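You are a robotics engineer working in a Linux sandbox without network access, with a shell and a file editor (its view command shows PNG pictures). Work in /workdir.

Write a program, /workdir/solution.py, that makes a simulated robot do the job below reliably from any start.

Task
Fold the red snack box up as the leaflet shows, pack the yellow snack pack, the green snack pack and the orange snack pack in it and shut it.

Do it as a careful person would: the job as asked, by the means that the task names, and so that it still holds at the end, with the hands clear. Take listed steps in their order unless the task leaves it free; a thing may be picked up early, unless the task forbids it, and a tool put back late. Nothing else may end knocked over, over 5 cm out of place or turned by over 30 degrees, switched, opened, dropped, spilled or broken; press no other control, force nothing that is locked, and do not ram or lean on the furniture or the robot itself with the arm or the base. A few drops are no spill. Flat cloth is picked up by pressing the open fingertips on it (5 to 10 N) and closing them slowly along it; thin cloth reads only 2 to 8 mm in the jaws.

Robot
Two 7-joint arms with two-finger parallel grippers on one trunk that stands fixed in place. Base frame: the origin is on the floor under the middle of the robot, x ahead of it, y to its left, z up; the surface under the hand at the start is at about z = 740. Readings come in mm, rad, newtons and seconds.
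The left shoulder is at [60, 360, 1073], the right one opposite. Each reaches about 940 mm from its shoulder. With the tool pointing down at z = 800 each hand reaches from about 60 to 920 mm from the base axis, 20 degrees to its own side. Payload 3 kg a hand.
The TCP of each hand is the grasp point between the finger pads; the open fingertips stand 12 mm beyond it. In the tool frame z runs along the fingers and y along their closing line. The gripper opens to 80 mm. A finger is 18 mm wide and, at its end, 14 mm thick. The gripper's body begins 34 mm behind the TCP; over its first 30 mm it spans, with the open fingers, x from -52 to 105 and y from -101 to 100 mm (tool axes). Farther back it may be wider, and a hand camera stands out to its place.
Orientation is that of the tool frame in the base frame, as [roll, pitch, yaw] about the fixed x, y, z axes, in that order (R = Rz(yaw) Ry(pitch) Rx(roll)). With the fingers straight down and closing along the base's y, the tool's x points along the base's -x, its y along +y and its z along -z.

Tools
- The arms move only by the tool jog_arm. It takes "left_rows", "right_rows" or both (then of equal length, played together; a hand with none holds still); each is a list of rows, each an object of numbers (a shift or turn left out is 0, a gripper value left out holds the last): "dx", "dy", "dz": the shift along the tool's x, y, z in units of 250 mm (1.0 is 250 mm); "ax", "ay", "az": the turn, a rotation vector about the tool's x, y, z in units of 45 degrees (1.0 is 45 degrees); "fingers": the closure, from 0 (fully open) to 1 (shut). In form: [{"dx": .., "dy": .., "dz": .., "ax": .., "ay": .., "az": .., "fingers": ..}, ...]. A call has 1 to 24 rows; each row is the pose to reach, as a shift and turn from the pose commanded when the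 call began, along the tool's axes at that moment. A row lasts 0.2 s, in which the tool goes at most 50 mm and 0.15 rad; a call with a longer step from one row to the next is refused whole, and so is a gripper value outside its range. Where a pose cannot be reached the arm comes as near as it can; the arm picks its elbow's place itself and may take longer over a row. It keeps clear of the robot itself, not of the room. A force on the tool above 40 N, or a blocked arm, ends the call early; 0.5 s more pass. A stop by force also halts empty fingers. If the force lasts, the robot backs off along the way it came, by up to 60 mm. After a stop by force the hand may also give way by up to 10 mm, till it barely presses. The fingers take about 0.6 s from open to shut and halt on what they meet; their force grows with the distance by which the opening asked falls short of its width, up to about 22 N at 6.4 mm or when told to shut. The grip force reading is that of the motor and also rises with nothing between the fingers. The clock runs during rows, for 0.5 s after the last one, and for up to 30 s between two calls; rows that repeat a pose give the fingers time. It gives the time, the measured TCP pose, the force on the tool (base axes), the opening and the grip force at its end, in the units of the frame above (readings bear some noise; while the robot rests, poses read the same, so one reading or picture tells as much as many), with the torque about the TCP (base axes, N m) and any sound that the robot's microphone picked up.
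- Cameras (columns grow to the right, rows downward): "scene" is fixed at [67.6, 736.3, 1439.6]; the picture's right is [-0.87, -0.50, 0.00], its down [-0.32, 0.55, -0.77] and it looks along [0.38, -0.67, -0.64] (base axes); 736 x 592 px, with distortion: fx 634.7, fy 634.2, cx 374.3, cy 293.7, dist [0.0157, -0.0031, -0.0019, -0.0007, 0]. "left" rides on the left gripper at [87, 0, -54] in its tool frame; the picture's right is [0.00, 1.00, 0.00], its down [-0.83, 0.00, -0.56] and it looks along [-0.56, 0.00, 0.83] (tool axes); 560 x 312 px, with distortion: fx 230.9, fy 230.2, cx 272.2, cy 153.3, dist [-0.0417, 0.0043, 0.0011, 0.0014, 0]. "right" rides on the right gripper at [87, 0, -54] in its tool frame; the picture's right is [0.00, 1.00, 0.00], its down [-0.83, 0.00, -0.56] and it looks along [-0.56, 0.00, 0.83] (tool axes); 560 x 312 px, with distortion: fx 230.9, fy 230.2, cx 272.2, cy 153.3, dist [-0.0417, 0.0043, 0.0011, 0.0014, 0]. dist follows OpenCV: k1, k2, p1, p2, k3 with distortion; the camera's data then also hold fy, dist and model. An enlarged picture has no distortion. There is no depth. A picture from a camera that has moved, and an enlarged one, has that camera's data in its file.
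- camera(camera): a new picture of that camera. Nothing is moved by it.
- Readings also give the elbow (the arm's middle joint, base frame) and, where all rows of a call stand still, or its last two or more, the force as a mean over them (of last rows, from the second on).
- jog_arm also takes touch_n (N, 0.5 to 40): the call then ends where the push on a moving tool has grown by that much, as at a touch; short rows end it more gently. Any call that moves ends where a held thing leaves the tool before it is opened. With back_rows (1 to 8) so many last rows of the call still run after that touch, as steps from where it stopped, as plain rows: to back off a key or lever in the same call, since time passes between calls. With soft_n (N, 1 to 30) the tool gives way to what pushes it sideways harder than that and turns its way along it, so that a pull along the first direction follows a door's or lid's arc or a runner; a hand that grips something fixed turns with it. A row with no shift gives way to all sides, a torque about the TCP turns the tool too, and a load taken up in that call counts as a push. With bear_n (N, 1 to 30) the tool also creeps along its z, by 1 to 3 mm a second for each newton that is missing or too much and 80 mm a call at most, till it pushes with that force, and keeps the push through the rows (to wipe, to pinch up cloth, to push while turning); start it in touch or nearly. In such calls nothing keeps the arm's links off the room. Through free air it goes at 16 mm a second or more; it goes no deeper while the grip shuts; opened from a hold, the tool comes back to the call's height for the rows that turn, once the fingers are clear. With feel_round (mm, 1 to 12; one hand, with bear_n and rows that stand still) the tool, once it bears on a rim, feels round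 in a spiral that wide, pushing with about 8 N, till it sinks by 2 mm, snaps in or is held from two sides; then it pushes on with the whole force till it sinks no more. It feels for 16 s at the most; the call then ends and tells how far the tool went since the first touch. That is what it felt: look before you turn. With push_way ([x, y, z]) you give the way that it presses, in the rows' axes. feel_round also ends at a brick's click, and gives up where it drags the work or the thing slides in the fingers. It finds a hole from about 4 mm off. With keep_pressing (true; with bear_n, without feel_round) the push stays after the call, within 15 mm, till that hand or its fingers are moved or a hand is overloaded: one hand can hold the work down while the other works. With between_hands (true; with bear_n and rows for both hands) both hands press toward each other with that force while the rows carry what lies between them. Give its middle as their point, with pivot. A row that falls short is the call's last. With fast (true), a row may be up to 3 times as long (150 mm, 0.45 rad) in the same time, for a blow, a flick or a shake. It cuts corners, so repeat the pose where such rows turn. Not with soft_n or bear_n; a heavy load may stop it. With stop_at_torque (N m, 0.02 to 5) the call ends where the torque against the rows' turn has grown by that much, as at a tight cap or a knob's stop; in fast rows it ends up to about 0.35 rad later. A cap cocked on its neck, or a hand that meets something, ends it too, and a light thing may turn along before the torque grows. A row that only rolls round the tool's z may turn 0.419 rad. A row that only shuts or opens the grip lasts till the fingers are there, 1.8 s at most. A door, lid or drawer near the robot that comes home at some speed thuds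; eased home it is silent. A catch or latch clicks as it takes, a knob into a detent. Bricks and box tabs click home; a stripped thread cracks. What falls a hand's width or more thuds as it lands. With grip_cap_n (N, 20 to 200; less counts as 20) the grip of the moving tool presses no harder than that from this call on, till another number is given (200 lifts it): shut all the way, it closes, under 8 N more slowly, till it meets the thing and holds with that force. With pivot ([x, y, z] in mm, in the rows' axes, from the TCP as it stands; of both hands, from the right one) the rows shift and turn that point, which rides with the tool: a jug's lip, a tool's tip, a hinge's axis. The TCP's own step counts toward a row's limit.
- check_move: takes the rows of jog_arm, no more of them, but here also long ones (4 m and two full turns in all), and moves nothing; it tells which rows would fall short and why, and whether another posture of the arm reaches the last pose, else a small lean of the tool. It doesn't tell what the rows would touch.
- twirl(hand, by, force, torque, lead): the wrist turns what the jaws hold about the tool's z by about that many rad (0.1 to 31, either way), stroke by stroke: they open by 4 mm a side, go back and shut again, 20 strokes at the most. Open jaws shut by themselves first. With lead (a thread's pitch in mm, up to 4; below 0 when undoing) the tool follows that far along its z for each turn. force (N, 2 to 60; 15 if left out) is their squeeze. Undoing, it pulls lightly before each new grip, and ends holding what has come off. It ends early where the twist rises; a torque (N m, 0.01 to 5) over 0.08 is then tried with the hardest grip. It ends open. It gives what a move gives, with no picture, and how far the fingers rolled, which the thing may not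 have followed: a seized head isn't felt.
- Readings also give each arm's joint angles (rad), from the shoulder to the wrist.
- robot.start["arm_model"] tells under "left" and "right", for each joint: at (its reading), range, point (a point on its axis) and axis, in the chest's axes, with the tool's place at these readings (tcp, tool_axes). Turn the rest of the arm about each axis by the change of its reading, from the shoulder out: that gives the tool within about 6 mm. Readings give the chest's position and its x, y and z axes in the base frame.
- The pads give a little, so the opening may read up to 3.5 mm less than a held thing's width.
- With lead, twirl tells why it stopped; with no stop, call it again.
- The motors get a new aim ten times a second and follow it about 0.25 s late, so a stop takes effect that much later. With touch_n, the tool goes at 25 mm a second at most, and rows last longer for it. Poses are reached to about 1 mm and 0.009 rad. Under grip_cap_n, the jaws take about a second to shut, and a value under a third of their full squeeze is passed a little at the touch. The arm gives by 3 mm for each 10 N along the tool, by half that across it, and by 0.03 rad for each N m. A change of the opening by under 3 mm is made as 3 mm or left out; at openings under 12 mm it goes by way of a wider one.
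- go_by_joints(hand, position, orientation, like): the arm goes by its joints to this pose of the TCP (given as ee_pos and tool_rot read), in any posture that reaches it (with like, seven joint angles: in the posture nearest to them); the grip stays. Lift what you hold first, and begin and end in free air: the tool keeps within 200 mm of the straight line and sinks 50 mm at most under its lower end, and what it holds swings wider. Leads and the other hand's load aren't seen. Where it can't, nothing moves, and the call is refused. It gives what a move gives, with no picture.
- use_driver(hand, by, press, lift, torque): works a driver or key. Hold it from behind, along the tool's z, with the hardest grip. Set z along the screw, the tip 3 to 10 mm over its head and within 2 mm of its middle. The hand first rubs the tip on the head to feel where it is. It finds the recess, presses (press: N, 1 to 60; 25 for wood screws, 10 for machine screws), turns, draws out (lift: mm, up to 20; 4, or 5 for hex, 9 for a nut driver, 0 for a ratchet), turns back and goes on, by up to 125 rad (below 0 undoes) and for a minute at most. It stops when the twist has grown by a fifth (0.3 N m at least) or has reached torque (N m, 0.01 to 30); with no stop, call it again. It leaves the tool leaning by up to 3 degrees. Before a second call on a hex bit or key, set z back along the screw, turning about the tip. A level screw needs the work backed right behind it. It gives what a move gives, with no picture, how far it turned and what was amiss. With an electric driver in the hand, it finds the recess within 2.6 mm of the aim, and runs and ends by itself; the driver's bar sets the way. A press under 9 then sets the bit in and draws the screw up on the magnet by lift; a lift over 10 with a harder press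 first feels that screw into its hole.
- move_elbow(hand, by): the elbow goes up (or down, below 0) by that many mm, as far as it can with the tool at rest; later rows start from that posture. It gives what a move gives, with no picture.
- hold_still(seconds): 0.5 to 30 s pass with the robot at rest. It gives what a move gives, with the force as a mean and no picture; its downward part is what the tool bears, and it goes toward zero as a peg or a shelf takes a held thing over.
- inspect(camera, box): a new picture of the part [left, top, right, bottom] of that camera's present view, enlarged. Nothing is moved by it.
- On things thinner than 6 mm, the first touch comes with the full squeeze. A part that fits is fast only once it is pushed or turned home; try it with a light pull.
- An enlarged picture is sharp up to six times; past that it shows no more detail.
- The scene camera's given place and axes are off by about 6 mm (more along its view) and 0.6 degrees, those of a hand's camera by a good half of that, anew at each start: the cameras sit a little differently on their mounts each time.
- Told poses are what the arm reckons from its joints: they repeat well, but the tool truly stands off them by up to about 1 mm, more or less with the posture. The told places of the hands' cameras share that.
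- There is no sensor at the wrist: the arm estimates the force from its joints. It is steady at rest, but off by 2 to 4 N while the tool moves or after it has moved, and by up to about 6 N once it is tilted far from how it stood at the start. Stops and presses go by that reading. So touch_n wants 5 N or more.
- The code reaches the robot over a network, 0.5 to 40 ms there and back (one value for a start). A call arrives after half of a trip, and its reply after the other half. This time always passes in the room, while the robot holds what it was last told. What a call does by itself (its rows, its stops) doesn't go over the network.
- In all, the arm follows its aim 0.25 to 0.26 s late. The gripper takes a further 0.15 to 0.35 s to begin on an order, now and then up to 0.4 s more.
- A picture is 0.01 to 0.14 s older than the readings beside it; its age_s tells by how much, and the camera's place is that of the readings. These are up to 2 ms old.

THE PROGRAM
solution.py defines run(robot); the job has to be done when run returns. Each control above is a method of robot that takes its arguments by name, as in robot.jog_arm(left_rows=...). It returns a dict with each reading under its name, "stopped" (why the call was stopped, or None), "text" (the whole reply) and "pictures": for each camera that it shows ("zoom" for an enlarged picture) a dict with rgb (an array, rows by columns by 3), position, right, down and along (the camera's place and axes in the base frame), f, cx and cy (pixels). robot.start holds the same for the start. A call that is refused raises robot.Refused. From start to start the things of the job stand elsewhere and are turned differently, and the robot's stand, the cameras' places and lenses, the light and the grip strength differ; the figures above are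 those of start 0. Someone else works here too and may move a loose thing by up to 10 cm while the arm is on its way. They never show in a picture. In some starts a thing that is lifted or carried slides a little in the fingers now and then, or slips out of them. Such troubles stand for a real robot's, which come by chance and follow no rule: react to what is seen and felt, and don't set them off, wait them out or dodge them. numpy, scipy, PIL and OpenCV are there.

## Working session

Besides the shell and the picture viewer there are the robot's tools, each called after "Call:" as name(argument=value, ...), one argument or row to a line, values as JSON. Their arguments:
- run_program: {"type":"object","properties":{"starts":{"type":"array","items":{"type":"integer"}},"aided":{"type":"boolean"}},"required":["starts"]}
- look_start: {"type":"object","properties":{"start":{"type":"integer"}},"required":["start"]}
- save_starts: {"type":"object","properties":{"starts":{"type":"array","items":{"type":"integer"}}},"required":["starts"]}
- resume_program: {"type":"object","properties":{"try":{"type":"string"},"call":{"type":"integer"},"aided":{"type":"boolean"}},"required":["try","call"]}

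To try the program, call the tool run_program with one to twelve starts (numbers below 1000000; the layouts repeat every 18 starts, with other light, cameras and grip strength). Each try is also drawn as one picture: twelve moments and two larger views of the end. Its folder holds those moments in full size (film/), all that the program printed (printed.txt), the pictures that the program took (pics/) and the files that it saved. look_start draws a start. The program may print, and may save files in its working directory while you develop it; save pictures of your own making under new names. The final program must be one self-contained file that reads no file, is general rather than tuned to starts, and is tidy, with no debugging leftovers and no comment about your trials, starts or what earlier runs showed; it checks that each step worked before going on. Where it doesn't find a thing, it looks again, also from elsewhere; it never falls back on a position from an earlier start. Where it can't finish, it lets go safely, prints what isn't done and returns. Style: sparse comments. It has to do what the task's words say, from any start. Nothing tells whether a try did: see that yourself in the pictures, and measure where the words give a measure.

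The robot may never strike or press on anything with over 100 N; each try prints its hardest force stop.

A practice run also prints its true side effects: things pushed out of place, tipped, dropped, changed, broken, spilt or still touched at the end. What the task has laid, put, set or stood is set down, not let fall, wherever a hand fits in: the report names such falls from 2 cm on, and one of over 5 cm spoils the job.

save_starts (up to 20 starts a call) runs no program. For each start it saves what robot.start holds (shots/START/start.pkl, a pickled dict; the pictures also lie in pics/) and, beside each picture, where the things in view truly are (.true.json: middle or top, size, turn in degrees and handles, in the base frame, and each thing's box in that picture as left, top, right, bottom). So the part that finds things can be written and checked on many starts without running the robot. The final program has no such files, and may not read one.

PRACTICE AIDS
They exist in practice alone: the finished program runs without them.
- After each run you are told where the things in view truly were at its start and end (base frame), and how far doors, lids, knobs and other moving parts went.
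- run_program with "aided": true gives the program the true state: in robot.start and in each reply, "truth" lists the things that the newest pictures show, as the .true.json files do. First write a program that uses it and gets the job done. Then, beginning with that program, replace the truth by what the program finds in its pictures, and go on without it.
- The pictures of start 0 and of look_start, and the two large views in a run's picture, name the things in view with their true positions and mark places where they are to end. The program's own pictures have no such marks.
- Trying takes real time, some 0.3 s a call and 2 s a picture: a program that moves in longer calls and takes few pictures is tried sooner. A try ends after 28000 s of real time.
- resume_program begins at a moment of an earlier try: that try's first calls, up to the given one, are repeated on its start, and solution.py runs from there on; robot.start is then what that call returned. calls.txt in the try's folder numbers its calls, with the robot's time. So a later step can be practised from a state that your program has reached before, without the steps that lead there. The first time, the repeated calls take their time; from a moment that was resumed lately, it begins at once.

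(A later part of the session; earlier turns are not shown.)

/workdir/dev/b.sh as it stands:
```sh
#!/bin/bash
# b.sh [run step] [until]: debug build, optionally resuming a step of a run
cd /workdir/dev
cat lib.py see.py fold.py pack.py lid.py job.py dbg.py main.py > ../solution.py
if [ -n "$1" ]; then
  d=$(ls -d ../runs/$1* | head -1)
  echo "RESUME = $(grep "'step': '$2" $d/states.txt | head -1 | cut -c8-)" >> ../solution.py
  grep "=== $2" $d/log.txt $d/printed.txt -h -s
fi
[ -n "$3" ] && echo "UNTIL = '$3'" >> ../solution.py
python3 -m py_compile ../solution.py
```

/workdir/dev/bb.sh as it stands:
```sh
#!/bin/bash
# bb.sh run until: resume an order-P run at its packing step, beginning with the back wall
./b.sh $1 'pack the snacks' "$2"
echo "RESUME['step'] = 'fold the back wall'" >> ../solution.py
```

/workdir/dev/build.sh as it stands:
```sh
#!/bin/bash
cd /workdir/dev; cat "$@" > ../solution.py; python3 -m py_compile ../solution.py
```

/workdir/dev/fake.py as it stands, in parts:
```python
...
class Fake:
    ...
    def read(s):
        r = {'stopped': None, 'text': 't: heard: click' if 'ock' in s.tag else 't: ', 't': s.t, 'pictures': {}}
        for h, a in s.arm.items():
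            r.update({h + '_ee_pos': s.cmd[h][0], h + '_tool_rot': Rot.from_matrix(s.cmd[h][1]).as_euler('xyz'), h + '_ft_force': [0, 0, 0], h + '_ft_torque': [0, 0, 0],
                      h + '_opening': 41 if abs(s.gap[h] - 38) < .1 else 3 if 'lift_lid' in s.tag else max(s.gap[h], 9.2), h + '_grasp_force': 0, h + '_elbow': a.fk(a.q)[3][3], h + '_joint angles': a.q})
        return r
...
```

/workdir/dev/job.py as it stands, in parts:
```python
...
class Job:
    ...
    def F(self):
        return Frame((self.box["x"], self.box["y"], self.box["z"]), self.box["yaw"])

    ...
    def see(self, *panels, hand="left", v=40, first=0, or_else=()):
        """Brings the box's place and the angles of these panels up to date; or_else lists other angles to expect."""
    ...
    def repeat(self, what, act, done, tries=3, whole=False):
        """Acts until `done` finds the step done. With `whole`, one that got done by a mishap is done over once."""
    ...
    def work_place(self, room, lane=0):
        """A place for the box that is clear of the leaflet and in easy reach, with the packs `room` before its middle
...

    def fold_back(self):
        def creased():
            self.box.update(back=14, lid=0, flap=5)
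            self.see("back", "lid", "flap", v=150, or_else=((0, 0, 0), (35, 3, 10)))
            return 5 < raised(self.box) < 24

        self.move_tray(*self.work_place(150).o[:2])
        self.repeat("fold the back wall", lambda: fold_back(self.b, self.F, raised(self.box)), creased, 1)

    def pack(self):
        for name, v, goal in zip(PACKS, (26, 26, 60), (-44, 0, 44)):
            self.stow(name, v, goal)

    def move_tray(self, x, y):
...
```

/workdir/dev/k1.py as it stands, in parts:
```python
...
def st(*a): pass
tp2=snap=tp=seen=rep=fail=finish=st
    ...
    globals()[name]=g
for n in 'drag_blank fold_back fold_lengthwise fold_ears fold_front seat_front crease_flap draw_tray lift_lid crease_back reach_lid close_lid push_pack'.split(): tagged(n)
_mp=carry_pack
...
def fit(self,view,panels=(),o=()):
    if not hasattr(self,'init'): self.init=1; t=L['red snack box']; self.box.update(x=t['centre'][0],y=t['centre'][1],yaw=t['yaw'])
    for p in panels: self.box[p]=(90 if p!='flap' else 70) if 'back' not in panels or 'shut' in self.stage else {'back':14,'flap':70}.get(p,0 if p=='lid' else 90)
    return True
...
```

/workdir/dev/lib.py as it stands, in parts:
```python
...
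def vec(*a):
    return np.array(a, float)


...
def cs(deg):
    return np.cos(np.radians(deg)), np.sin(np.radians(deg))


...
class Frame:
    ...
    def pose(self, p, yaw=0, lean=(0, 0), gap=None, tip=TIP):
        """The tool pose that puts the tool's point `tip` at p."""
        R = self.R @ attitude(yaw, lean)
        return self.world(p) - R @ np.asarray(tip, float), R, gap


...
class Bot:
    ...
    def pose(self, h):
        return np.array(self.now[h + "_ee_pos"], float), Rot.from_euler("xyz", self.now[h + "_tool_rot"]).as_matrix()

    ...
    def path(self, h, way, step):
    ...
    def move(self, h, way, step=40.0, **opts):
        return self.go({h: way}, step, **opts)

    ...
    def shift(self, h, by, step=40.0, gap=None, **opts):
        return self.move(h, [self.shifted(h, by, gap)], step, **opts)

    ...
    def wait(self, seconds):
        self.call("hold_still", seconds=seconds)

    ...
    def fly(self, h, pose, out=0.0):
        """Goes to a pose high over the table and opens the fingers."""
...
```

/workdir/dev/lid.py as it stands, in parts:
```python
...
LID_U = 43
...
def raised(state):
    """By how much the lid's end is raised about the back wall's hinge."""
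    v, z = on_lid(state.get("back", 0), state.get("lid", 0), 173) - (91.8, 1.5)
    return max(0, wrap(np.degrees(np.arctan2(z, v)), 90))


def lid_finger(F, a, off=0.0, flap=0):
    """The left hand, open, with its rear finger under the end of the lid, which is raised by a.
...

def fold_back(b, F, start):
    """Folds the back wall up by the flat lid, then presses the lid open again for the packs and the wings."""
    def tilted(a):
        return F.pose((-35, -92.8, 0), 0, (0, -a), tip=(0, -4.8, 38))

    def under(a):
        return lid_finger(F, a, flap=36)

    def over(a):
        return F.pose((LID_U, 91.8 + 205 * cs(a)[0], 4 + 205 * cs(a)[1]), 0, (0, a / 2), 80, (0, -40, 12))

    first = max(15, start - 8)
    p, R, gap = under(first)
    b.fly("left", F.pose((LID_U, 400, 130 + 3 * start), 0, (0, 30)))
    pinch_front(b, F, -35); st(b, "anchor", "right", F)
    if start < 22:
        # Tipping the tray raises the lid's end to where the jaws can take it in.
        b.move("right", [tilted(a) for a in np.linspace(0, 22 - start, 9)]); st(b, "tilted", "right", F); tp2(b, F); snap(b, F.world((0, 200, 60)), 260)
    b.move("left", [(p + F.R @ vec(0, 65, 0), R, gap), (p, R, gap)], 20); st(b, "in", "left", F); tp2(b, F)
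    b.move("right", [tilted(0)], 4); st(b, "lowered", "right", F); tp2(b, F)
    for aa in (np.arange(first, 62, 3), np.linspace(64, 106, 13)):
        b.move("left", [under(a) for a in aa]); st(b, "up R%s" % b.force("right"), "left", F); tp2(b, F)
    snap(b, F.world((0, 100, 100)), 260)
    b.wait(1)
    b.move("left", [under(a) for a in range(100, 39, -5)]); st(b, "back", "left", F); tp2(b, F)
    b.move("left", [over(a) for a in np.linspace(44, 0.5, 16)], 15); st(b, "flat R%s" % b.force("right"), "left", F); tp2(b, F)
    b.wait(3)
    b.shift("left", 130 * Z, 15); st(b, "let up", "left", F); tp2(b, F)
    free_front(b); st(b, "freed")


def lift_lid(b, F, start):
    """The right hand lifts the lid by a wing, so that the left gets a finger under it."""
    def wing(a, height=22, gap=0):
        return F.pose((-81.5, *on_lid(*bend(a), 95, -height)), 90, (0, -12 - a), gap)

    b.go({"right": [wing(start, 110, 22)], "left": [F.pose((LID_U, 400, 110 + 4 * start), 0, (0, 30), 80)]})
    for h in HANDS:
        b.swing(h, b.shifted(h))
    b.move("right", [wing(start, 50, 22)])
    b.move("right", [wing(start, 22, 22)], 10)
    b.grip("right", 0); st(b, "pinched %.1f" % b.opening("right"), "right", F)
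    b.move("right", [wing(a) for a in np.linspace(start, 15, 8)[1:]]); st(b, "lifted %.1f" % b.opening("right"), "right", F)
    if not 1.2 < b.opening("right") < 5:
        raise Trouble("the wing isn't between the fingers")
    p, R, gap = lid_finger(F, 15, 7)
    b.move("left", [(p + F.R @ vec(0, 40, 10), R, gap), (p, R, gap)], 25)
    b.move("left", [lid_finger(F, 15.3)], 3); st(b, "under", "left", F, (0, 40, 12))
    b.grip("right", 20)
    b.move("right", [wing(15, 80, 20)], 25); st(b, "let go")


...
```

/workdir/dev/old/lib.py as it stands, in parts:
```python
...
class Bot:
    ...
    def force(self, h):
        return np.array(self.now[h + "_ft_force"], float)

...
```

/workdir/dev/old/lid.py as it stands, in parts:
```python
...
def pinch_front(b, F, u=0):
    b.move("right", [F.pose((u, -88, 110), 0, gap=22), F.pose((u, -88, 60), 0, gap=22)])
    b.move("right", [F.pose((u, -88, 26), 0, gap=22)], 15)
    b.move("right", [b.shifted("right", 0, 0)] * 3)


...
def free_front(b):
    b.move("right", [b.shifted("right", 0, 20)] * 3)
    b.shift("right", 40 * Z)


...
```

```bash
cd /workdir/dev && cat ed0.py && cat > /tmp/e.py <<'EOF'
import sys; sys.path.insert(0, '/workdir/dev')
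s = open('lid.py').read()
a = s.index('def fold_back(b, F, start):'); z = s.index('def lift_lid(')
s = s[:a] + '''def fold_back(b, F, start):
    """Folds the back wall up by the flat lid, which is raised by `start`, and lets it spring back."""
    def tipped(a):
        return F.pose((-35, -92.8, 0), 0, (0, -a), tip=(0, -4.8, 38))

    def under(a):
        return lid_finger(F, a, flap=36)

    first = max(15, start - 8)
    p, R, gap = under(first)
    b.fly("left", F.pose((LID_U, 400, 130 + 3 * start), 0, (0, 30)))
    pinch_front(b, F, -35); st(b, "anchor", "right", F)
    # Tipping the tray raises the lid's end to where the jaws can take it in.
    b.move("right", [tipped(a) for a in np.linspace(0, max(0, 14.5 - 0.6 * start), 6)]); st(b, "tilted", "right", F); tp2(b, F)
    b.move("left", [(p + F.R @ vec(0, 65, 0), R, gap), (p, R, gap)], 20); st(b, "in", "left", F, (0, 40, 12)); tp2(b, F)
    b.move("right", [tipped(0)], 4); st(b, "lowered", "right", F); tp2(b, F)
    b.move("left", [under(a) for a in np.linspace(first, 106, 24)]); st(b, "up R%s" % b.force("right"), "left", F, (0, 40, 12)); tp2(b, F)
    b.wait(1)
    b.move("left", [under(a) for a in range(100, 29, -5)]); st(b, "back", "left", F, (0, 40, 12)); tp2(b, F)
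    b.shift("left", F.R @ vec(0, 55, 30)); st(b, "out", "left", F, (0, 40, 12)); tp2(b, F)
    b.shift("left", 110 * Z)
    free_front(b); st(b, "freed"); tp2(b, F)


def lay_open(b, F, start):
    """Presses the lid, which is raised by `start`, flat again."""
    def over(a, above=0):
        return F.pose((LID_U, 91.8 + 200 * cs(a)[0], 4 + above + 200 * cs(a)[1]), gap=0, tip=(0, 14, 12))

    b.fly("left", over(start, 110))
    pinch_front(b, F, -35)
    b.move("left", [over(start, 30)])
    b.move("left", [over(a) for a in np.linspace(start, 0.5, 14)], 15); st(b, "flat R%s" % b.force("right"), "left", F); tp2(b, F)
    b.wait(3)
    b.shift("left", 130 * Z, 15); st(b, "let up", "left", F); tp2(b, F)
    free_front(b); st(b, "freed"); tp2(b, F)


''' + s[z:]
open('lid.py', 'w').write(s)
s = open('job.py').read()
a = s.index('    def fold_back(self):'); z = s.index('    def pack(self):')
s = s[:a] + '''    def fold_back(self):
        """Creases the back wall, then lays the lid open again to make room for the packs and the wings."""
        def rise(*expected):
            self.box.update(back=expected[0], lid=0, flap=0)
            self.see("back", "lid", "flap", v=150, or_else=[(a, 0, 0) for a in expected[1:]])
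            return raised(self.box)

        self.move_tray(*self.work_place(150).o[:2])
        self.repeat("fold the back wall", lambda: fold_back(self.b, self.F, raised(self.box)), lambda: rise(35, 15, 0) > 24)
        self.repeat("lay the lid open", lambda: lay_open(self.b, self.F, raised(self.box)), lambda: rise(3, 18, 35) < 6)

''' + s[z:]
open('job.py', 'w').write(s)
s = open('k1.py').read()
s = s.replace("drag_blank fold_back ", "drag_blank fold_back lay_open ")
s = s.replace("{'back':14,'flap':70}.get(p,0 if p=='lid' else 90)", "self.box[p]")
open('k1.py', 'w').write(s)
EOF
python3 /tmp/e.py && time V=1 python3 k1.py 2 3 5 15 2>&1 | cut -c1-330 | grep -E "^[0-9]|wall" | head -30
```

```text
def sub(f, *pairs):
    s = open(f).read()
    for a, b in pairs:
        assert s.count(a) == 1, (f, a, s.count(a))
        s = s.replace(a, b)
    open(f, "w").write(s)

2 t=884 goal [392. 230. 752.] 0.0 [fold-sides: L out -8] 
3 t=881 goal [384. 215. 752.] 0.0 [fold-sides: L out -8] 
15 t=882 goal [392. 213. 752.] 0.0 [fold-sides: L out -5] 
5 t=860 goal [566. 162. 752.] 0.0 [find-blank: R reach 7] 
real	0m19.488s
user	0m35.710s
sys	0m2.236s
```

```bash
cd /workdir/dev && ./bb.sh 076_start1 'fold the back wall'
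```

```text
=== pack the snacks call 206 t=432
```

Call:
resume_program(
  try="076_start1",
  call=206,
  aided=true,
)

```text
start 1: the program ran to its end; ended at 529 s after 49 calls; force stops 0; side effects: none; picture: runs/082_start1/film.png
truly, at the start (base frame, mm): red snack box middle [436.0, 122.0, 753.0], turned 0.0 degrees; yellow snack pack middle [596.0, -211.0, 762.0], turned 39.0 degrees; red snack box inside top [436.0, 123.0, 755.0], turned 0.0 degrees; green snack pack middle [434.0, -172.0, 762.0], turned -92.0 degrees; orange snack pack middle [322.0, -156.0, 762.0], turned -100.0 degrees; red snack box right back ear middle [548.0, 237.0, 753.0], turned to 0.0 degrees (shut 90.0, open 0.0); red snack box back wall middle [437.0, 238.0, 753.0], turned to -0.0 degrees (shut 90.0, open 0.0); red snack box right side middle [547.0, 121.0, 753.0], turned to 0.0 degrees (shut 90.0, open 0.0); order box board middle [436.0, 128.0, 746.0], turned -90.0 degrees; red snack box right lid wing middle [539.0, 351.0, 753.0], turned to 0.0 degrees (shut 90.0, open 0.0); red snack box lid middle [438.0, 349.0, 753.0], turned to 0.0 degrees (shut 90.0, open 0.0); red snack box left back ear middle [326.0, 238.0, 753.0], turned to 0.0 degrees (shut 90.0, open 0.0); red snack box left side middle [325.0, 123.0, 753.0], turned to 0.0 degrees (shut 90.0, open 0.0); red snack box right front ear middle [546.0, 3.0, 753.0], turned to -0.0 degrees (shut 90.0, open 0.0); red snack box front wall middle [435.0, 5.0, 753.0], turned to -0.0 degrees (shut 90.0, open 0.0); red snack box left lid wing middle [337.0, 353.0, 753.0], turned to 0.0 degrees (shut 90.0, open 0.0)
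truly, at the end (base frame, mm): red snack box middle [390.0, 113.0, 753.0], turned -1.0 degrees; yellow snack pack middle [596.0, -211.0, 762.0], turned 39.0 degrees; red snack box inside top [390.0, 114.0, 755.0], turned -1.0 degrees; green snack pack middle [434.0, -172.0, 762.0], turned -92.0 degrees; orange snack pack middle [322.0, -156.0, 762.0], turned -100.0 degrees; red snack box lid flap middle [394.0, 446.0, 758.0], turned to 1.3 degrees (shut 90.0, open 0.0); red snack box lid middle [393.0, 340.0, 757.0], turned to -3.1 degrees (shut 90.0, open 0.0); red snack box right lid wing middle [494.0, 342.0, 757.0], turned to 0.4 degrees (shut 90.0, open 0.0); red snack box left lid wing middle [292.0, 344.0, 757.0], turned to 0.1 degrees (shut 90.0, open 0.0); red snack box back wall middle [391.0, 229.0, 755.0], turned to 3.4 degrees (shut 90.0, open 0.0); red snack box right back ear middle [450.0, 201.0, 778.0], turned to 89.0 degrees (shut 90.0, open 0.0); red snack box left back ear middle [333.0, 202.0, 777.0], turned to 89.2 degrees (shut 90.0, open 0.0); red snack box wall top middle [388.0, 24.0, 803.0], turned to 85.3 degrees (shut 90.0, open 0.0); red snack box right front ear middle [445.0, 23.0, 778.0], turned to 89.6 degrees (shut 90.0, open 0.0)
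truly, parts that move: red snack box right back ear turns from 90 (shut) to 0 (open) degrees: 0 at the start, 0 to 89.1 on the way, 89 at the end; red snack box back wall turns from 90 (shut) to 0 (open) degrees: -0 at the start, -0.1 to 33.8 on the way, 3.4 at the end; red snack box right side turns from 90 (shut) to 0 (open) degrees: 0 at the start, 0 to 90.6 on the way, 90.6 at the end; red snack box right lid wing turns from 90 (shut) to 0 (open) degrees: 0 at the start, 0 to 0.4 on the way, 0.4 at the end; red snack box lid turns from 90 (shut) to 0 (open) degrees: 0 at the start, -3.1 to 14.9 on the way, -3.1 at the end; red snack box left back ear turns from 90 (shut) to 0 (open) degrees: 0 at the start, 0 to 90 on the way, 89.2 at the end; red snack box left side turns from 90 (shut) to 0 (open) degrees: 0 at the start, 0 to 91.5 on the way, 91.5 at the end; red snack box right front ear turns from 90 (shut) to 0 (open) degrees: -0 at the start, -0 to 89.6 on the way, 89.6 at the end
end t=528 box 390,113,753 y-1 t0 fFE=90 nBE=89 fBE=89 WT=85 BW=3 LID=-3 nW=0 fW=0 FL=1
```

```bash
cd /workdir/runs/082_start1 && cat log.txt | cut -c1-220
```

```text
=== fold the back wall call 0 t=432
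PACKS#0 y [ 212. -351.] err [ 2. -1.] 0 | g [  48. -313.] err [1. 2.] -0 | o [ -66. -300.] err [-1.  2.] -0
pinched 9.7 t=445 [  1.1 -86.8  26.8] F[ 1.7 -2.1  1.1] gap 9.7/22N box 394,145,754 y-1 t0 nS=92 fS=91 nBE=89 fBE=89 FW=90 WT=87 IW=93
drawn t=450 box 389,111,754 y0 t0 
SEE#1 l share 0.98 at 388.7 111.3 -0.4 err -0.3 0.3 -0.4 
anchor t=466 [-36.  -87.7  25.8] F[1.6 0.7 0.1] gap 9.7/22N box 389,112,754 y0 t0 nFE=90
tilted t=468 [-35.4 -94.2  26. ] F[ 0.5  1.3 -0.9] gap 9.7/22N box 389,108,776 y0 t14 
       FL [324.  88.]
in t=470 [ 43.3 330.3  52.1] F[-1.   1.3  0.2] gap 79.2/0N box 389,108,775 y0 t14  bw~28
       LID [219.  68.] | FL [324.  88.]
lowered t=472 [-35.7 -88.3  25.8] F[ 0.4 -3.2  0.7] gap 9.7/22N box 389,111,755 y0 t1 LID=6 bw~9
       LID [224.  32.] | FL [327.  60.]
up R[ 0.5 -1.   1.3] t=477 [ 43.8  43.2 224.9] F[-0.1  2.2  0.5] gap 79.4/0N box 389,111,754 y-1 t0 LID=15 bw~91
       LID [ 67. 134.] | FL [ 38. 238.]
back t=482 [ 43.4 306.2 114.7] F[0.4 0.9 0.2] gap 79.2/0N box 389,111,754 y0 t0 LID=-0 bw~34
       LID [205.  76.] | FL [293. 136.]
out t=483 [ 42.8 360.5 145.3] F[-1.7  1.1 -0.1] gap 79.2/0N box 389,111,754 y0 t0  bw~34
       LID [205.  76.] | FL [293. 136.]
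freed t=488 box 389,111,753 y0 t0 BW=34
       BW [112.  14.] | FL [294. 134.]
SEE#2 l share 0.98 at 389.1 112.5 -0.5 err 0.1 1.5 -0.5 BW=34(34) LID=-0(-0) FL=1(1)
flat R[ 1.8 -0.9  0.7] t=508 [ 42.6 278.1   5.3] F[ 0.9 -0.3  1.1] gap 0.0/17N box 390,113,754 y-1 t0 LID=-3 bw~3
       LID [228.   4.] | FL [334.   4.]
let up t=513 [ 42.5 277.9 136.2] F[0.  0.3 0.4] gap 0.0/17N box 390,113,754 y-1 t0  bw~3
       LID [228.   4.] | FL [334.   4.]
freed t=517 box 390,113,753 y-1 t0 WT=85 bw~3
       LID [228.   4.] | FL [334.   6.]
SEE#3 l share 0.98 at 389.9 112.9 -0.9 err -0.1 -0.1 0.1 BW=5(3) LID=-4(-3) FL=2(1)
end t=528 box 390,113,753 y-1 t0 fFE=90 nBE=89 fBE=89 WT=85 BW=3 LID=-3 nW=0 fW=0 FL=1
```

```bash
cd /workdir/dev && mkdir -p old/c13a && cp lib.py see.py fold.py pack.py lid.py job.py old/c13a/ && ./b.sh && tail -3 ../solution.py
```

```text
    try: _inner(robot)
    except Exception:
        pickle.dump(LOG, open("views.pkl", "wb")); raise
```

Call:
run_program(
  starts=[0,2,3,5,7,15],
  aided=true,
)

```text
start 0: the program ran to its end; ended at 970 s after 465 calls; force stops 1, the hardest at 40 N; side effects: none; picture: runs/083_start0/film.png
truly, at the start (base frame, mm): red snack box middle [435.0, 100.0, 753.0], turned -5.0 degrees; yellow snack pack middle [572.0, -180.0, 762.0], turned -95.0 degrees; red snack box inside top [435.0, 102.0, 755.0], turned -5.0 degrees; green snack pack middle [419.0, -254.0, 762.0], turned -88.0 degrees; orange snack pack middle [360.0, -230.0, 762.0], turned -89.0 degrees; order box leaflet middle [758.0, 45.0, 873.0], turned -79.0 degrees; red snack box right back ear middle [556.0, 205.0, 753.0], turned to 0.0 degrees (shut 90.0, open 0.0); red snack box right side middle [545.0, 90.0,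 753.0], turned to 0.0 degrees (shut 90.0, open 0.0); red snack box right lid wing middle [557.0, 320.0, 753.0], turned to 0.0 degrees (shut 90.0, open 0.0); red snack box inner wall middle [418.0, -70.0, 753.0], turned to 0.0 degrees (shut 90.0, open 0.0); red snack box back wall middle [446.0, 216.0, 753.0], turned to -0.0 degrees (shut 90.0, open 0.0); red snack box wall top middle [421.0, -43.0, 753.0], turned to -0.0 degrees (shut 90.0, open 0.0); order box board middle [445.0, 70.0, 746.0], turned -90.0 degrees; red snack box lid middle [456.0, 327.0, 753.0], turned to 0.0 degrees (shut 90.0, open 0.0); red snack box right front ear middle [534.0, -27.0, 753.0], turned to -0.0 degrees (shut 90.0, open 0.0); red snack box front wall middle [424.0, -15.0, 753.0], turned to -0.0 degrees (shut 90.0, open 0.0)
truly, at the end (base frame, mm): red snack box middle [451.0, -77.0, 753.0], turned 0.0 degrees; red snack box inside top [451.0, -75.0, 755.0], turned 0.0 degrees; red snack box wall top middle [450.0, -166.0, 803.0], turned to 84.3 degrees (shut 90.0, open 0.0); red snack box front wall middle [450.0, -169.0, 778.0], turned to 89.4 degrees (shut 90.0, open 0.0); red snack box inner wall middle [450.0, -162.0, 779.0], turned to 94.8 degrees (shut 90.0, open 0.0); red snack box lid flap middle [450.0, -157.0, 776.0], turned to 85.8 degrees (shut 90.0, open 0.0); red snack box lid middle [451.0, -70.0, 799.0], turned to 94.1 degrees (shut 90.0, open 0.0); red snack box left side middle [365.0, -77.0, 778.0], turned to 90.9 degrees (shut 90.0, open 0.0); red snack box left lid wing middle [369.0, -72.0, 780.0], turned to 91.1 degrees (shut 90.0, open 0.0); red snack box right side middle [537.0, -78.0, 778.0], turned to 90.5 degrees (shut 90.0, open 0.0); red snack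 box right lid wing middle [531.0, -74.0, 780.0], turned to 95.6 degrees (shut 90.0, open 0.0); red snack box left back ear middle [393.0, 12.0, 778.0], turned to 89.5 degrees (shut 90.0, open 0.0); red snack box back wall middle [451.0, 15.0, 778.0], turned to 88.1 degrees (shut 90.0, open 0.0)
truly, parts that move: red snack box right back ear turns from 90 (shut) to 0 (open) degrees: 0 at the start, -59.7 to 153 on the way, 89.5 at the end; red snack box right side turns from 90 (shut) to 0 (open) degrees: 0 at the start, 0 to 155 on the way, 90.5 at the end; red snack box right lid wing turns from 90 (shut) to 0 (open) degrees: 0 at the start, 0 to 164.8 on the way, 95.6 at the end; red snack box inner wall turns from 90 (shut) to 0 (open) degrees: 0 at the start, -0.7 to 109 on the way, 94.8 at the end; red snack box back wall turns from 90 (shut) to 0 (open) degrees: -0 at the start, -0.6 to 90.5 on the way, 88.1 at the end; red snack box wall top turns from 90 (shut) to 0 (open) degrees: -0 at the start, -0.1 to 98.7 on the way, 84.3 at the end; red snack box lid turns from 90 (shut) to 0 (open) degrees: 0 at the start, -1.3 to 94.1 on the way, 94.1 at the end; red snack box right front ear turns from 90 (shut) to 0 (open) degrees: -0 at the start, -52.3 to 153.9 on the way, 89.6 at the end
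   ! t=824.5 stopped in row 8 (left hand): the force on the tool passed its limit at 40 N  L[1.6 0.9 0.8] R[ 0.4  2.5 -0.3]
end t=970 box 451,-77,753 y0 t0 nS=91 fS=90 nFE=90 fFE=90 FW=89 WT=84 IW=95 LID=94 nW=91 fW=96 FL=86 bw~88

start 2: the program ran to its end; ended at 909 s after 429 calls; force stops 1, the hardest at 40 N; side effects: none; picture: runs/083_start2/film.png
truly, at the start (base frame, mm): red snack box middle [447.0, 275.0, 753.0], turned -5.0 degrees; yellow snack pack middle [596.0, -65.0, 762.0], turned -53.0 degrees; red snack box inside top [447.0, 277.0, 755.0], turned -5.0 degrees; green snack pack middle [489.0, -92.0, 762.0], turned -92.0 degrees; orange snack pack middle [359.0, -80.0, 762.0], turned -108.0 degrees; red snack box right back ear middle [568.0, 380.0, 753.0], turned to 0.0 degrees (shut 90.0, open 0.0); red snack box right lid wing middle [569.0, 495.0, 753.0], turned to 0.0 degrees (shut 90.0, open 0.0); red snack box back wall middle [458.0, 391.0, 753.0], turned to -0.0 degrees (shut 90.0, open 0.0); red snack box lid middle [468.0, 502.0, 753.0], turned to 0.0 degrees (shut 90.0, open 0.0); red snack box inner wall middle [431.0, 104.0, 753.0], turned to 0.0 degrees (shut 90.0, open 0.0); red snack box wall top middle [433.0, 132.0, 753.0], turned to -0.0 degrees (shut 90.0, open 0.0); red snack box right side middle [558.0, 265.0, 753.0], turned to 0.0 degrees (shut 90.0, open 0.0); red snack box right front ear middle [546.0, 148.0, 753.0], turned to -0.0 degrees (shut 90.0, open 0.0); red snack box left lid wing middle [368.0, 514.0, 753.0], turned to 0.0 degrees (shut 90.0, open 0.0); red snack box left back ear middle [347.0, 401.0, 753.0], turned to 0.0 degrees (shut 90.0, open 0.0); red snack box lid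 flap middle [478.0, 608.0, 753.0], turned to -0.0 degrees (shut 90.0, open 0.0)
truly, at the end (base frame, mm): red snack box middle [420.0, -60.0, 753.0], turned 0.0 degrees; red snack box inside top [420.0, -59.0, 755.0], turned 0.0 degrees; red snack box wall top middle [421.0, -149.0, 803.0], turned to 86.0 degrees (shut 90.0, open 0.0); red snack box front wall middle [421.0, -152.0, 778.0], turned to 89.4 degrees (shut 90.0, open 0.0); red snack box inner wall middle [421.0, -145.0, 779.0], turned to 93.1 degrees (shut 90.0, open 0.0); red snack box lid flap middle [421.0, -140.0, 781.0], turned to 86.7 degrees (shut 90.0, open 0.0); red snack box lid middle [420.0, -53.0, 802.0], turned to 93.0 degrees (shut 90.0, open 0.0); red snack box right lid wing middle [501.0, -56.0, 783.0], turned to 94.8 degrees (shut 90.0, open 0.0); red snack box right side middle [507.0, -60.0, 778.0], turned to 90.2 degrees (shut 90.0, open 0.0); red snack box left lid wing middle [339.0, -57.0, 783.0], turned to 92.6 degrees (shut 90.0, open 0.0); red snack box left side middle [334.0, -61.0, 778.0], turned to 90.9 degrees (shut 90.0, open 0.0); order box board middle [490.0, 208.0, 746.0], turned -90.0 degrees
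truly, parts that move: red snack box right back ear turns from 90 (shut) to 0 (open) degrees: 0 at the start, -59.4 to 154.1 on the way, 89.4 at the end; red snack box right lid wing turns from 90 (shut) to 0 (open) degrees: 0 at the start, 0 to 163.5 on the way, 94.8 at the end; red snack box back wall turns from 90 (shut) to 0 (open) degrees: -0 at the start, -0.9 to 90.5 on the way, 87.5 at the end; red snack box lid turns from 90 (shut) to 0 (open) degrees: 0 at the start, -1.4 to 93 on the way, 93 at the end; red snack box inner wall turns from 90 (shut) to 0 (open) degrees: 0 at the start, 0 to 100.1 on the way, 93.1 at the end; red snack box wall top turns from 90 (shut) to 0 (open) degrees: -0 at the start, -0.1 to 98.5 on the way, 86 at the end; red snack box right side turns from 90 (shut) to 0 (open) degrees: 0 at the start, 0 to 154.9 on the way, 90.2 at the end; red snack box right front ear turns from 90 (shut) to 0 (open) degrees: -0 at the start, -52.2 to 153.4 on the way, 89.6 at the end
   ! t=137.3 stopped in row 6 (right hand): the force on the tool passed its limit at 40 N  L[ 0.1 -0.4  0.3] R[-0.4  0.1  1.7]
end t=909 box 420,-60,753 y0 t0 nS=91 fS=90 nFE=90 fFE=90 FW=89 WT=86 IW=93 LID=93 nW=93 fW=95 FL=87 bw~87

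start 3: the program ran to its end; ended at 938 s after 449 calls; force stops 1, the hardest at 40 N; side effects: none; picture: runs/083_start3/film.png
truly, at the start (base frame, mm): red snack box middle [432.0, 202.0, 753.0], turned 0.0 degrees; yellow snack pack middle [563.0, -95.0, 762.0], turned -63.0 degrees; red snack box inside top [432.0, 203.0, 755.0], turned 0.0 degrees; green snack pack middle [431.0, -92.0, 762.0], turned -92.0 degrees; orange snack pack middle [294.0, -81.0, 762.0], turned -100.0 degrees; red snack box right back ear middle [543.0, 317.0, 753.0], turned to 0.0 degrees (shut 90.0, open 0.0); red snack box right side middle [543.0, 201.0, 753.0], turned to 0.0 degrees (shut 90.0, open 0.0); red snack box right lid wing middle [533.0, 432.0, 753.0], turned to 0.0 degrees (shut 90.0, open 0.0); red snack box back wall middle [432.0, 318.0, 753.0], turned to -0.0 degrees (shut 90.0, open 0.0); order box board middle [432.0, 208.0, 746.0], turned -90.0 degrees; red snack box lid middle [432.0, 429.0, 753.0], turned to 0.0 degrees (shut 90.0, open 0.0); order box leaflet middle [800.0, 113.0, 873.0], turned -72.0 degrees; red snack box right front ear middle [542.0, 84.0, 753.0], turned to -0.0 degrees (shut 90.0, open 0.0); red snack box left back ear middle [321.0, 318.0, 753.0], turned to 0.0 degrees (shut 90.0, open 0.0); red snack box front wall middle [431.0, 85.0, 753.0], turned to -0.0 degrees (shut 90.0, open 0.0); red snack box lid flap middle [432.0, 535.0, 753.0], turned to 0.0 degrees (shut 90.0, open 0.0)
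truly, at the end (base frame, mm): red snack box middle [438.0, -57.0, 753.0], turned 0.0 degrees; red snack box inside top [438.0, -55.0, 755.0], turned 0.0 degrees; red snack box wall top middle [438.0, -145.0, 803.0], turned to 86.0 degrees (shut 90.0, open 0.0); red snack box front wall middle [438.0, -149.0, 778.0], turned to 89.4 degrees (shut 90.0, open 0.0); red snack box inner wall middle [438.0, -141.0, 779.0], turned to 93.1 degrees (shut 90.0, open 0.0); red snack box lid flap middle [438.0, -137.0, 778.0], turned to 86.0 degrees (shut 90.0, open 0.0); red snack box lid middle [438.0, -50.0, 800.0], turned to 93.8 degrees (shut 90.0, open 0.0); red snack box right side middle [525.0, -57.0, 778.0], turned to 90.7 degrees (shut 90.0, open 0.0); red snack box right lid wing middle [518.0, -53.0, 781.0], turned to 96.0 degrees (shut 90.0, open 0.0); red snack box left side middle [353.0, -56.0, 778.0], turned to 91.5 degrees (shut 90.0, open 0.0); red snack box left lid wing middle [357.0, -52.0, 781.0], turned to 91.8 degrees (shut 90.0, open 0.0); order box board middle [432.0, 209.0, 746.0], turned -90.0 degrees
truly, parts that move: red snack box right back ear turns from 90 (shut) to 0 (open) degrees: 0 at the start, -61.1 to 153.2 on the way, 89.5 at the end; red snack box right side turns from 90 (shut) to 0 (open) degrees: 0 at the start, 0 to 155.4 on the way, 90.7 at the end; red snack box right lid wing turns from 90 (shut) to 0 (open) degrees: 0 at the start, 0 to 165.9 on the way, 96 at the end; red snack box back wall turns from 90 (shut) to 0 (open) degrees: -0 at the start, -0.7 to 90.5 on the way, 87.5 at the end; red snack box lid turns from 90 (shut) to 0 (open) degrees: 0 at the start, -3.2 to 93.8 on the way, 93.8 at the end; red snack box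 right front ear turns from 90 (shut) to 0 (open) degrees: -0 at the start, -53.3 to 152.3 on the way, 89.6 at the end; red snack box left back ear turns from 90 (shut) to 0 (open) degrees: 0 at the start, -71.1 to 154 on the way, 89.8 at the end; red snack box front wall turns from 90 (shut) to 0 (open) degrees: -0 at the start, -0 to 90.5 on the way, 89.4 at the end
   ! t=797.9 stopped in row 8 (left hand): the force on the tool passed its limit at 40 N  L[1.6 1.5 0.9] R[ 0.1 -0.2  1.1]
end t=938 box 438,-57,753 y0 t0 nS=92 fS=91 nFE=90 fFE=90 FW=89 WT=86 IW=93 LID=94 nW=92 fW=96 FL=86 bw~88

start 5: the program ran to its end; ended at 948 s after 454 calls; force stops 1, the hardest at 40 N; side effects: none; picture: runs/083_start5/film.png
truly, at the start (base frame, mm): red snack box middle [636.0, 153.0, 753.0], turned -1.0 degrees; yellow snack pack middle [758.0, -195.0, 762.0], turned 14.0 degrees; red snack box inside top [636.0, 155.0, 755.0], turned -1.0 degrees; green snack pack middle [720.0, -82.0, 762.0], turned 11.0 degrees; orange snack pack middle [479.0, -183.0, 762.0], turned -68.0 degrees; red snack box left side middle [525.0, 154.0, 753.0], turned to 0.0 degrees (shut 90.0, open 0.0); red snack box left back ear middle [526.0, 270.0, 753.0], turned to 0.0 degrees (shut 90.0, open 0.0); red snack box left front ear middle [524.0, 37.0, 753.0], turned to -0.0 degrees (shut 90.0, open 0.0); order box board middle [636.0, 160.0, 746.0], turned -91.0 degrees; red snack box back wall middle [637.0, 270.0, 753.0], turned to -0.0 degrees (shut 90.0, open 0.0); red snack box front wall middle [635.0, 37.0, 753.0], turned to -0.0 degrees (shut 90.0, open 0.0); red snack box inner wall middle [635.0, -18.0, 753.0], turned to 0.0 degrees (shut 90.0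, open 0.0); red snack box wall top middle [635.0, 9.0, 753.0], turned to -0.0 degrees (shut 90.0, open 0.0); red snack box left lid wing middle [537.0, 385.0, 753.0], turned to 0.0 degrees (shut 90.0, open 0.0); red snack box right side middle [747.0, 152.0, 753.0], turned to 0.0 degrees (shut 90.0, open 0.0); red snack box lid middle [638.0, 381.0, 753.0], turned to 0.0 degrees (shut 90.0, open 0.0)
truly, at the end (base frame, mm): red snack box inside top [569.0, -78.0, 755.0], turned -1.0 degrees; red snack box wall top middle [568.0, -168.0, 803.0], turned to 84.6 degrees (shut 90.0, open 0.0); red snack box front wall middle [568.0, -172.0, 778.0], turned to 89.4 degrees (shut 90.0, open 0.0); red snack box inner wall middle [568.0, -165.0, 779.0], turned to 94.5 degrees (shut 90.0, open 0.0); red snack box lid flap middle [568.0, -160.0, 780.0], turned to 86.6 degrees (shut 90.0, open 0.0); red snack box left side middle [483.0, -79.0, 778.0], turned to 91.4 degrees (shut 90.0, open 0.0); red snack box left lid wing middle [488.0, -75.0, 782.0], turned to 92.2 degrees (shut 90.0, open 0.0); red snack box lid middle [569.0, -73.0, 802.0], turned to 93.1 degrees (shut 90.0, open 0.0); red snack box right lid wing middle [650.0, -77.0, 782.0], turned to 93.1 degrees (shut 90.0, open 0.0); red snack box right side middle [656.0, -81.0, 778.0], turned to 89.9 degrees (shut 90.0, open 0.0)
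truly, parts that move: red snack box left side turns from 90 (shut) to 0 (open) degrees: 0 at the start, 0 to 158.3 on the way, 91.4 at the end; red snack box left back ear turns from 90 (shut) to 0 (open) degrees: 0 at the start, -70.3 to 153.3 on the way, 89.5 at the end; red snack box left front ear turns from 90 (shut) to 0 (open) degrees: -0 at the start, -70.3 to 154.6 on the way, 89.6 at the end; red snack box back wall turns from 90 (shut) to 0 (open) degrees: -0 at the start, -0.4 to 90.5 on the way, 87.5 at the end; red snack box front wall turns from 90 (shut) to 0 (open) degrees: -0 at the start, -0 to 90.5 on the way, 89.4 at the end; red snack box inner wall turns from 90 (shut) to 0 (open) degrees: 0 at the start, -0.5 to 104.9 on the way, 94.5 at the end; red snack box wall top turns from 90 (shut) to 0 (open) degrees: -0 at the start, -0.1 to 98.3 on the way, 84.6 at the end; red snack box left lid wing turns from 90 (shut) to 0 (open) degrees: 0 at the start, 0 to 159.4 on the way, 92.2 at the end
   ! t=135.7 stopped in row 6 (right hand): the force on the tool passed its limit at 40 N  L[-0.4  0.5 -0.8] R[ 0.3 -1.2  1.4]
end t=948 box 569,-80,753 y-1 t0 nS=91 fS=90 nFE=90 fFE=90 FW=89 WT=85 IW=94 LID=93 nW=92 fW=93 FL=87 bw~87

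start 7: the program ran to its end; ended at 925 s after 447 calls; force stops 0; side effects: none; picture: runs/083_start7/film.png
truly, at the start (base frame, mm): red snack box middle [445.0, 163.0, 753.0], turned 0.0 degrees; yellow snack pack middle [530.0, -130.0, 762.0], turned -87.0 degrees; red snack box inside top [445.0, 165.0, 755.0], turned 0.0 degrees; green snack pack middle [626.0, -151.0, 758.0], turned -90.0 degrees; orange snack pack middle [452.0, -127.0, 762.0], turned -100.0 degrees; red snack box right side middle [556.0, 163.0, 753.0], turned to 0.0 degrees (shut 90.0, open 0.0); red snack box right back ear middle [556.0, 279.0, 753.0], turned to 0.0 degrees (shut 90.0, open 0.0); order box board middle [445.0, 170.0, 746.0], turned -90.0 degrees; red snack box back wall middle [445.0, 280.0, 753.0], turned to -0.0 degrees (shut 90.0, open 0.0); red snack box inner wall middle [445.0, -8.0, 753.0], turned to 0.0 degrees (shut 90.0, open 0.0); red snack box right front ear middle [556.0, 46.0, 753.0], turned to -0.0 degrees (shut 90.0, open 0.0); order box leaflet middle [789.0, 134.0, 873.0], turned -96.0 degrees; red snack box front wall middle [445.0, 47.0, 753.0], turned to -0.0 degrees (shut 90.0, open 0.0); red snack box wall top middle [445.0, 19.0, 753.0], turned to 0.0 degrees (shut 90.0, open 0.0); red snack box right lid wing middle [546.0, 394.0, 753.0], turned to 0.0 degrees (shut 90.0, open 0.0); red snack box left side middle [334.0, 163.0, 753.0], turned to 0.0 degrees (shut 90.0, open 0.0)
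truly, at the end (base frame, mm): red snack box middle [453.0, -85.0, 753.0], turned -1.0 degrees; red snack box inside top [453.0, -83.0, 755.0], turned -1.0 degrees; red snack box wall top middle [452.0, -173.0, 803.0], turned to 86.6 degrees (shut 90.0, open 0.0); red snack box front wall middle [451.0, -177.0, 778.0], turned to 89.4 degrees (shut 90.0, open 0.0); red snack box inner wall middle [452.0, -170.0, 779.0], turned to 92.5 degrees (shut 90.0, open 0.0); red snack box left front ear middle [395.0, -173.0, 777.0], turned to 89.6 degrees (shut 90.0, open 0.0); red snack box lid flap middle [452.0, -165.0, 776.0], turned to 85.5 degrees (shut 90.0, open 0.0); red snack box lid middle [453.0, -78.0, 799.0], turned to 94.3 degrees (shut 90.0, open 0.0); red snack box left side middle [367.0, -84.0, 778.0], turned to 91.3 degrees (shut 90.0, open 0.0); red snack box left lid wing middle [371.0, -80.0, 780.0], turned to 91.5 degrees (shut 90.0, open 0.0); red snack box right side middle [539.0, -86.0, 778.0], turned to 90.3 degrees (shut 90.0, open 0.0); red snack box right lid wing middle [533.0, -82.0, 780.0], turned to 94.9 degrees (shut 90.0, open 0.0); order box board middle [445.0, 170.0, 746.0], turned -90.0 degrees; red snack box back wall middle [454.0, 8.0, 778.0], turned to 87.9 degrees (shut 90.0, open 0.0)
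truly, parts that move: red snack box right side turns from 90 (shut) to 0 (open) degrees: 0 at the start, 0 to 155.1 on the way, 90.3 at the end; red snack box right back ear turns from 90 (shut) to 0 (open) degrees: 0 at the start, -59.9 to 153.5 on the way, 89.5 at the end; red snack box back wall turns from 90 (shut) to 0 (open) degrees: -0 at the start, -0.9 to 90.5 on the way, 87.9 at the end; red snack box inner wall turns from 90 (shut) to 0 (open) degrees: 0 at the start, -0.7 to 102.4 on the way, 92.5 at the end; red snack box right front ear turns from 90 (shut) to 0 (open) degrees: -0 at the start, -52.5 to 153.3 on the way, 89.6 at the end; red snack box front wall turns from 90 (shut) to 0 (open) degrees: -0 at the start, -1.4 to 90.5 on the way, 89.4 at the end; red snack box wall top turns from 90 (shut) to 0 (open) degrees: 0 at the start, -0.1 to 98.1 on the way, 86.6 at the end; red snack box right lid wing turns from 90 (shut) to 0 (open) degrees: 0 at the start, 0 to 164.5 on the way, 94.9 at the end
end t=925 box 453,-85,753 y-1 t0 nS=91 fS=90 nFE=90 fFE=90 FW=89 WT=87 IW=92 LID=94 nW=92 fW=95 FL=86 bw~88

start 15: the program ran to its end; ended at 959 s after 459 calls; force stops 1, the hardest at 40 N; side effects: none; picture: runs/083_start15/film.png
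truly, at the start (base frame, mm): red snack box middle [445.0, 213.0, 753.0], turned 0.0 degrees; yellow snack pack middle [603.0, -126.0, 762.0], turned -65.0 degrees; red snack box inside top [445.0, 215.0, 755.0], turned 0.0 degrees; green snack pack middle [458.0, -53.0, 762.0], turned 3.0 degrees; orange snack pack middle [361.0, -113.0, 762.0], turned -90.0 degrees; red snack box back wall middle [445.0, 330.0, 753.0], turned to -0.0 degrees (shut 90.0, open 0.0); red snack box right back ear middle [556.0, 329.0, 753.0], turned to 0.0 degrees (shut 90.0, open 0.0); red snack box right side middle [556.0, 213.0, 753.0], turned to 0.0 degrees (shut 90.0, open 0.0); order box board middle [445.0, 220.0, 746.0], turned -90.0 degrees; red snack box lid middle [445.0, 441.0, 753.0], turned to 0.0 degrees (shut 90.0, open 0.0); red snack box right lid wing middle [546.0, 444.0, 753.0], turned to 0.0 degrees (shut 90.0, open 0.0); red snack box left back ear middle [334.0, 329.0, 753.0], turned to 0.0 degrees (shut 90.0, open 0.0); red snack box left side middle [334.0, 213.0, 753.0], turned to 0.0 degrees (shut 90.0, open 0.0); red snack box front wall middle [445.0, 97.0, 753.0], turned to -0.0 degrees (shut 90.0, open 0.0); red snack box right front ear middle [556.0, 96.0, 753.0], turned to -0.0 degrees (shut 90.0, open 0.0); red snack box left lid wing middle [344.0, 444.0, 753.0], turned to 0.0 degrees (shut 90.0, open 0.0)
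truly, at the end (base frame, mm): red snack box inside top [453.0, -41.0, 755.0], turned -1.0 degrees; red snack box wall top middle [452.0, -131.0, 803.0], turned to 84.9 degrees (shut 90.0, open 0.0); red snack box front wall middle [452.0, -134.0, 778.0], turned to 89.4 degrees (shut 90.0, open 0.0); red snack box inner wall middle [452.0, -127.0, 779.0], turned to 94.3 degrees (shut 90.0, open 0.0); red snack box lid middle [453.0, -36.0, 800.0], turned to 94.2 degrees (shut 90.0, open 0.0); order box board middle [445.0, 220.0, 746.0], turned -90.0 degrees; red snack box left side middle [367.0, -42.0, 778.0], turned to 91.5 degrees (shut 90.0, open 0.0); red snack box left lid wing middle [372.0, -37.0, 781.0], turned to 92.0 degrees (shut 90.0, open 0.0); red snack box right side middle [540.0, -44.0, 778.0], turned to 90.3 degrees (shut 90.0, open 0.0)
truly, parts that move: red snack box back wall turns from 90 (shut) to 0 (open) degrees: -0 at the start, -0.7 to 90.5 on the way, 87.6 at the end; red snack box right back ear turns from 90 (shut) to 0 (open) degrees: 0 at the start, -60.3 to 153.6 on the way, 89.5 at the end; red snack box right side turns from 90 (shut) to 0 (open) degrees: 0 at the start, 0 to 155.2 on the way, 90.3 at the end; red snack box lid turns from 90 (shut) to 0 (open) degrees: 0 at the start, -3.2 to 94.2 on the way, 94.2 at the end; red snack box right lid wing turns from 90 (shut) to 0 (open) degrees: 0 at the start, 0 to 164 on the way, 95 at the end; red snack box left back ear turns from 90 (shut) to 0 (open) degrees: 0 at the start, -72.6 to 153.6 on the way, 89.5 at the end; red snack box left side turns from 90 (shut) to 0 (open) degrees: 0 at the start, 0 to 159.1 on the way, 91.5 at the end; red snack box front wall turns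 from 90 (shut) to 0 (open) degrees: -0 at the start, -1.3 to 90.8 on the way, 89.4 at the end
   ! t=53.5 stopped in row 2 (left hand): the force on the tool passed its limit at 40 N  L[-0.9  0.3 -0.6] R[ 0.1  1.1 -1.7]
draw the blank clear: stopped in row 2 (left hand): the force on the tool passed its limit at 40 N (the readings are from after the stop); the command
FAIL call 34 t=54 box 398,212,753 y-1 t0 
end t=959 box 453,-43,753 y-1 t0 nS=92 fS=90 nFE=90 fFE=90 FW=89 WT=85 IW=94 LID=94 nW=92 FL=86 bw~88
```

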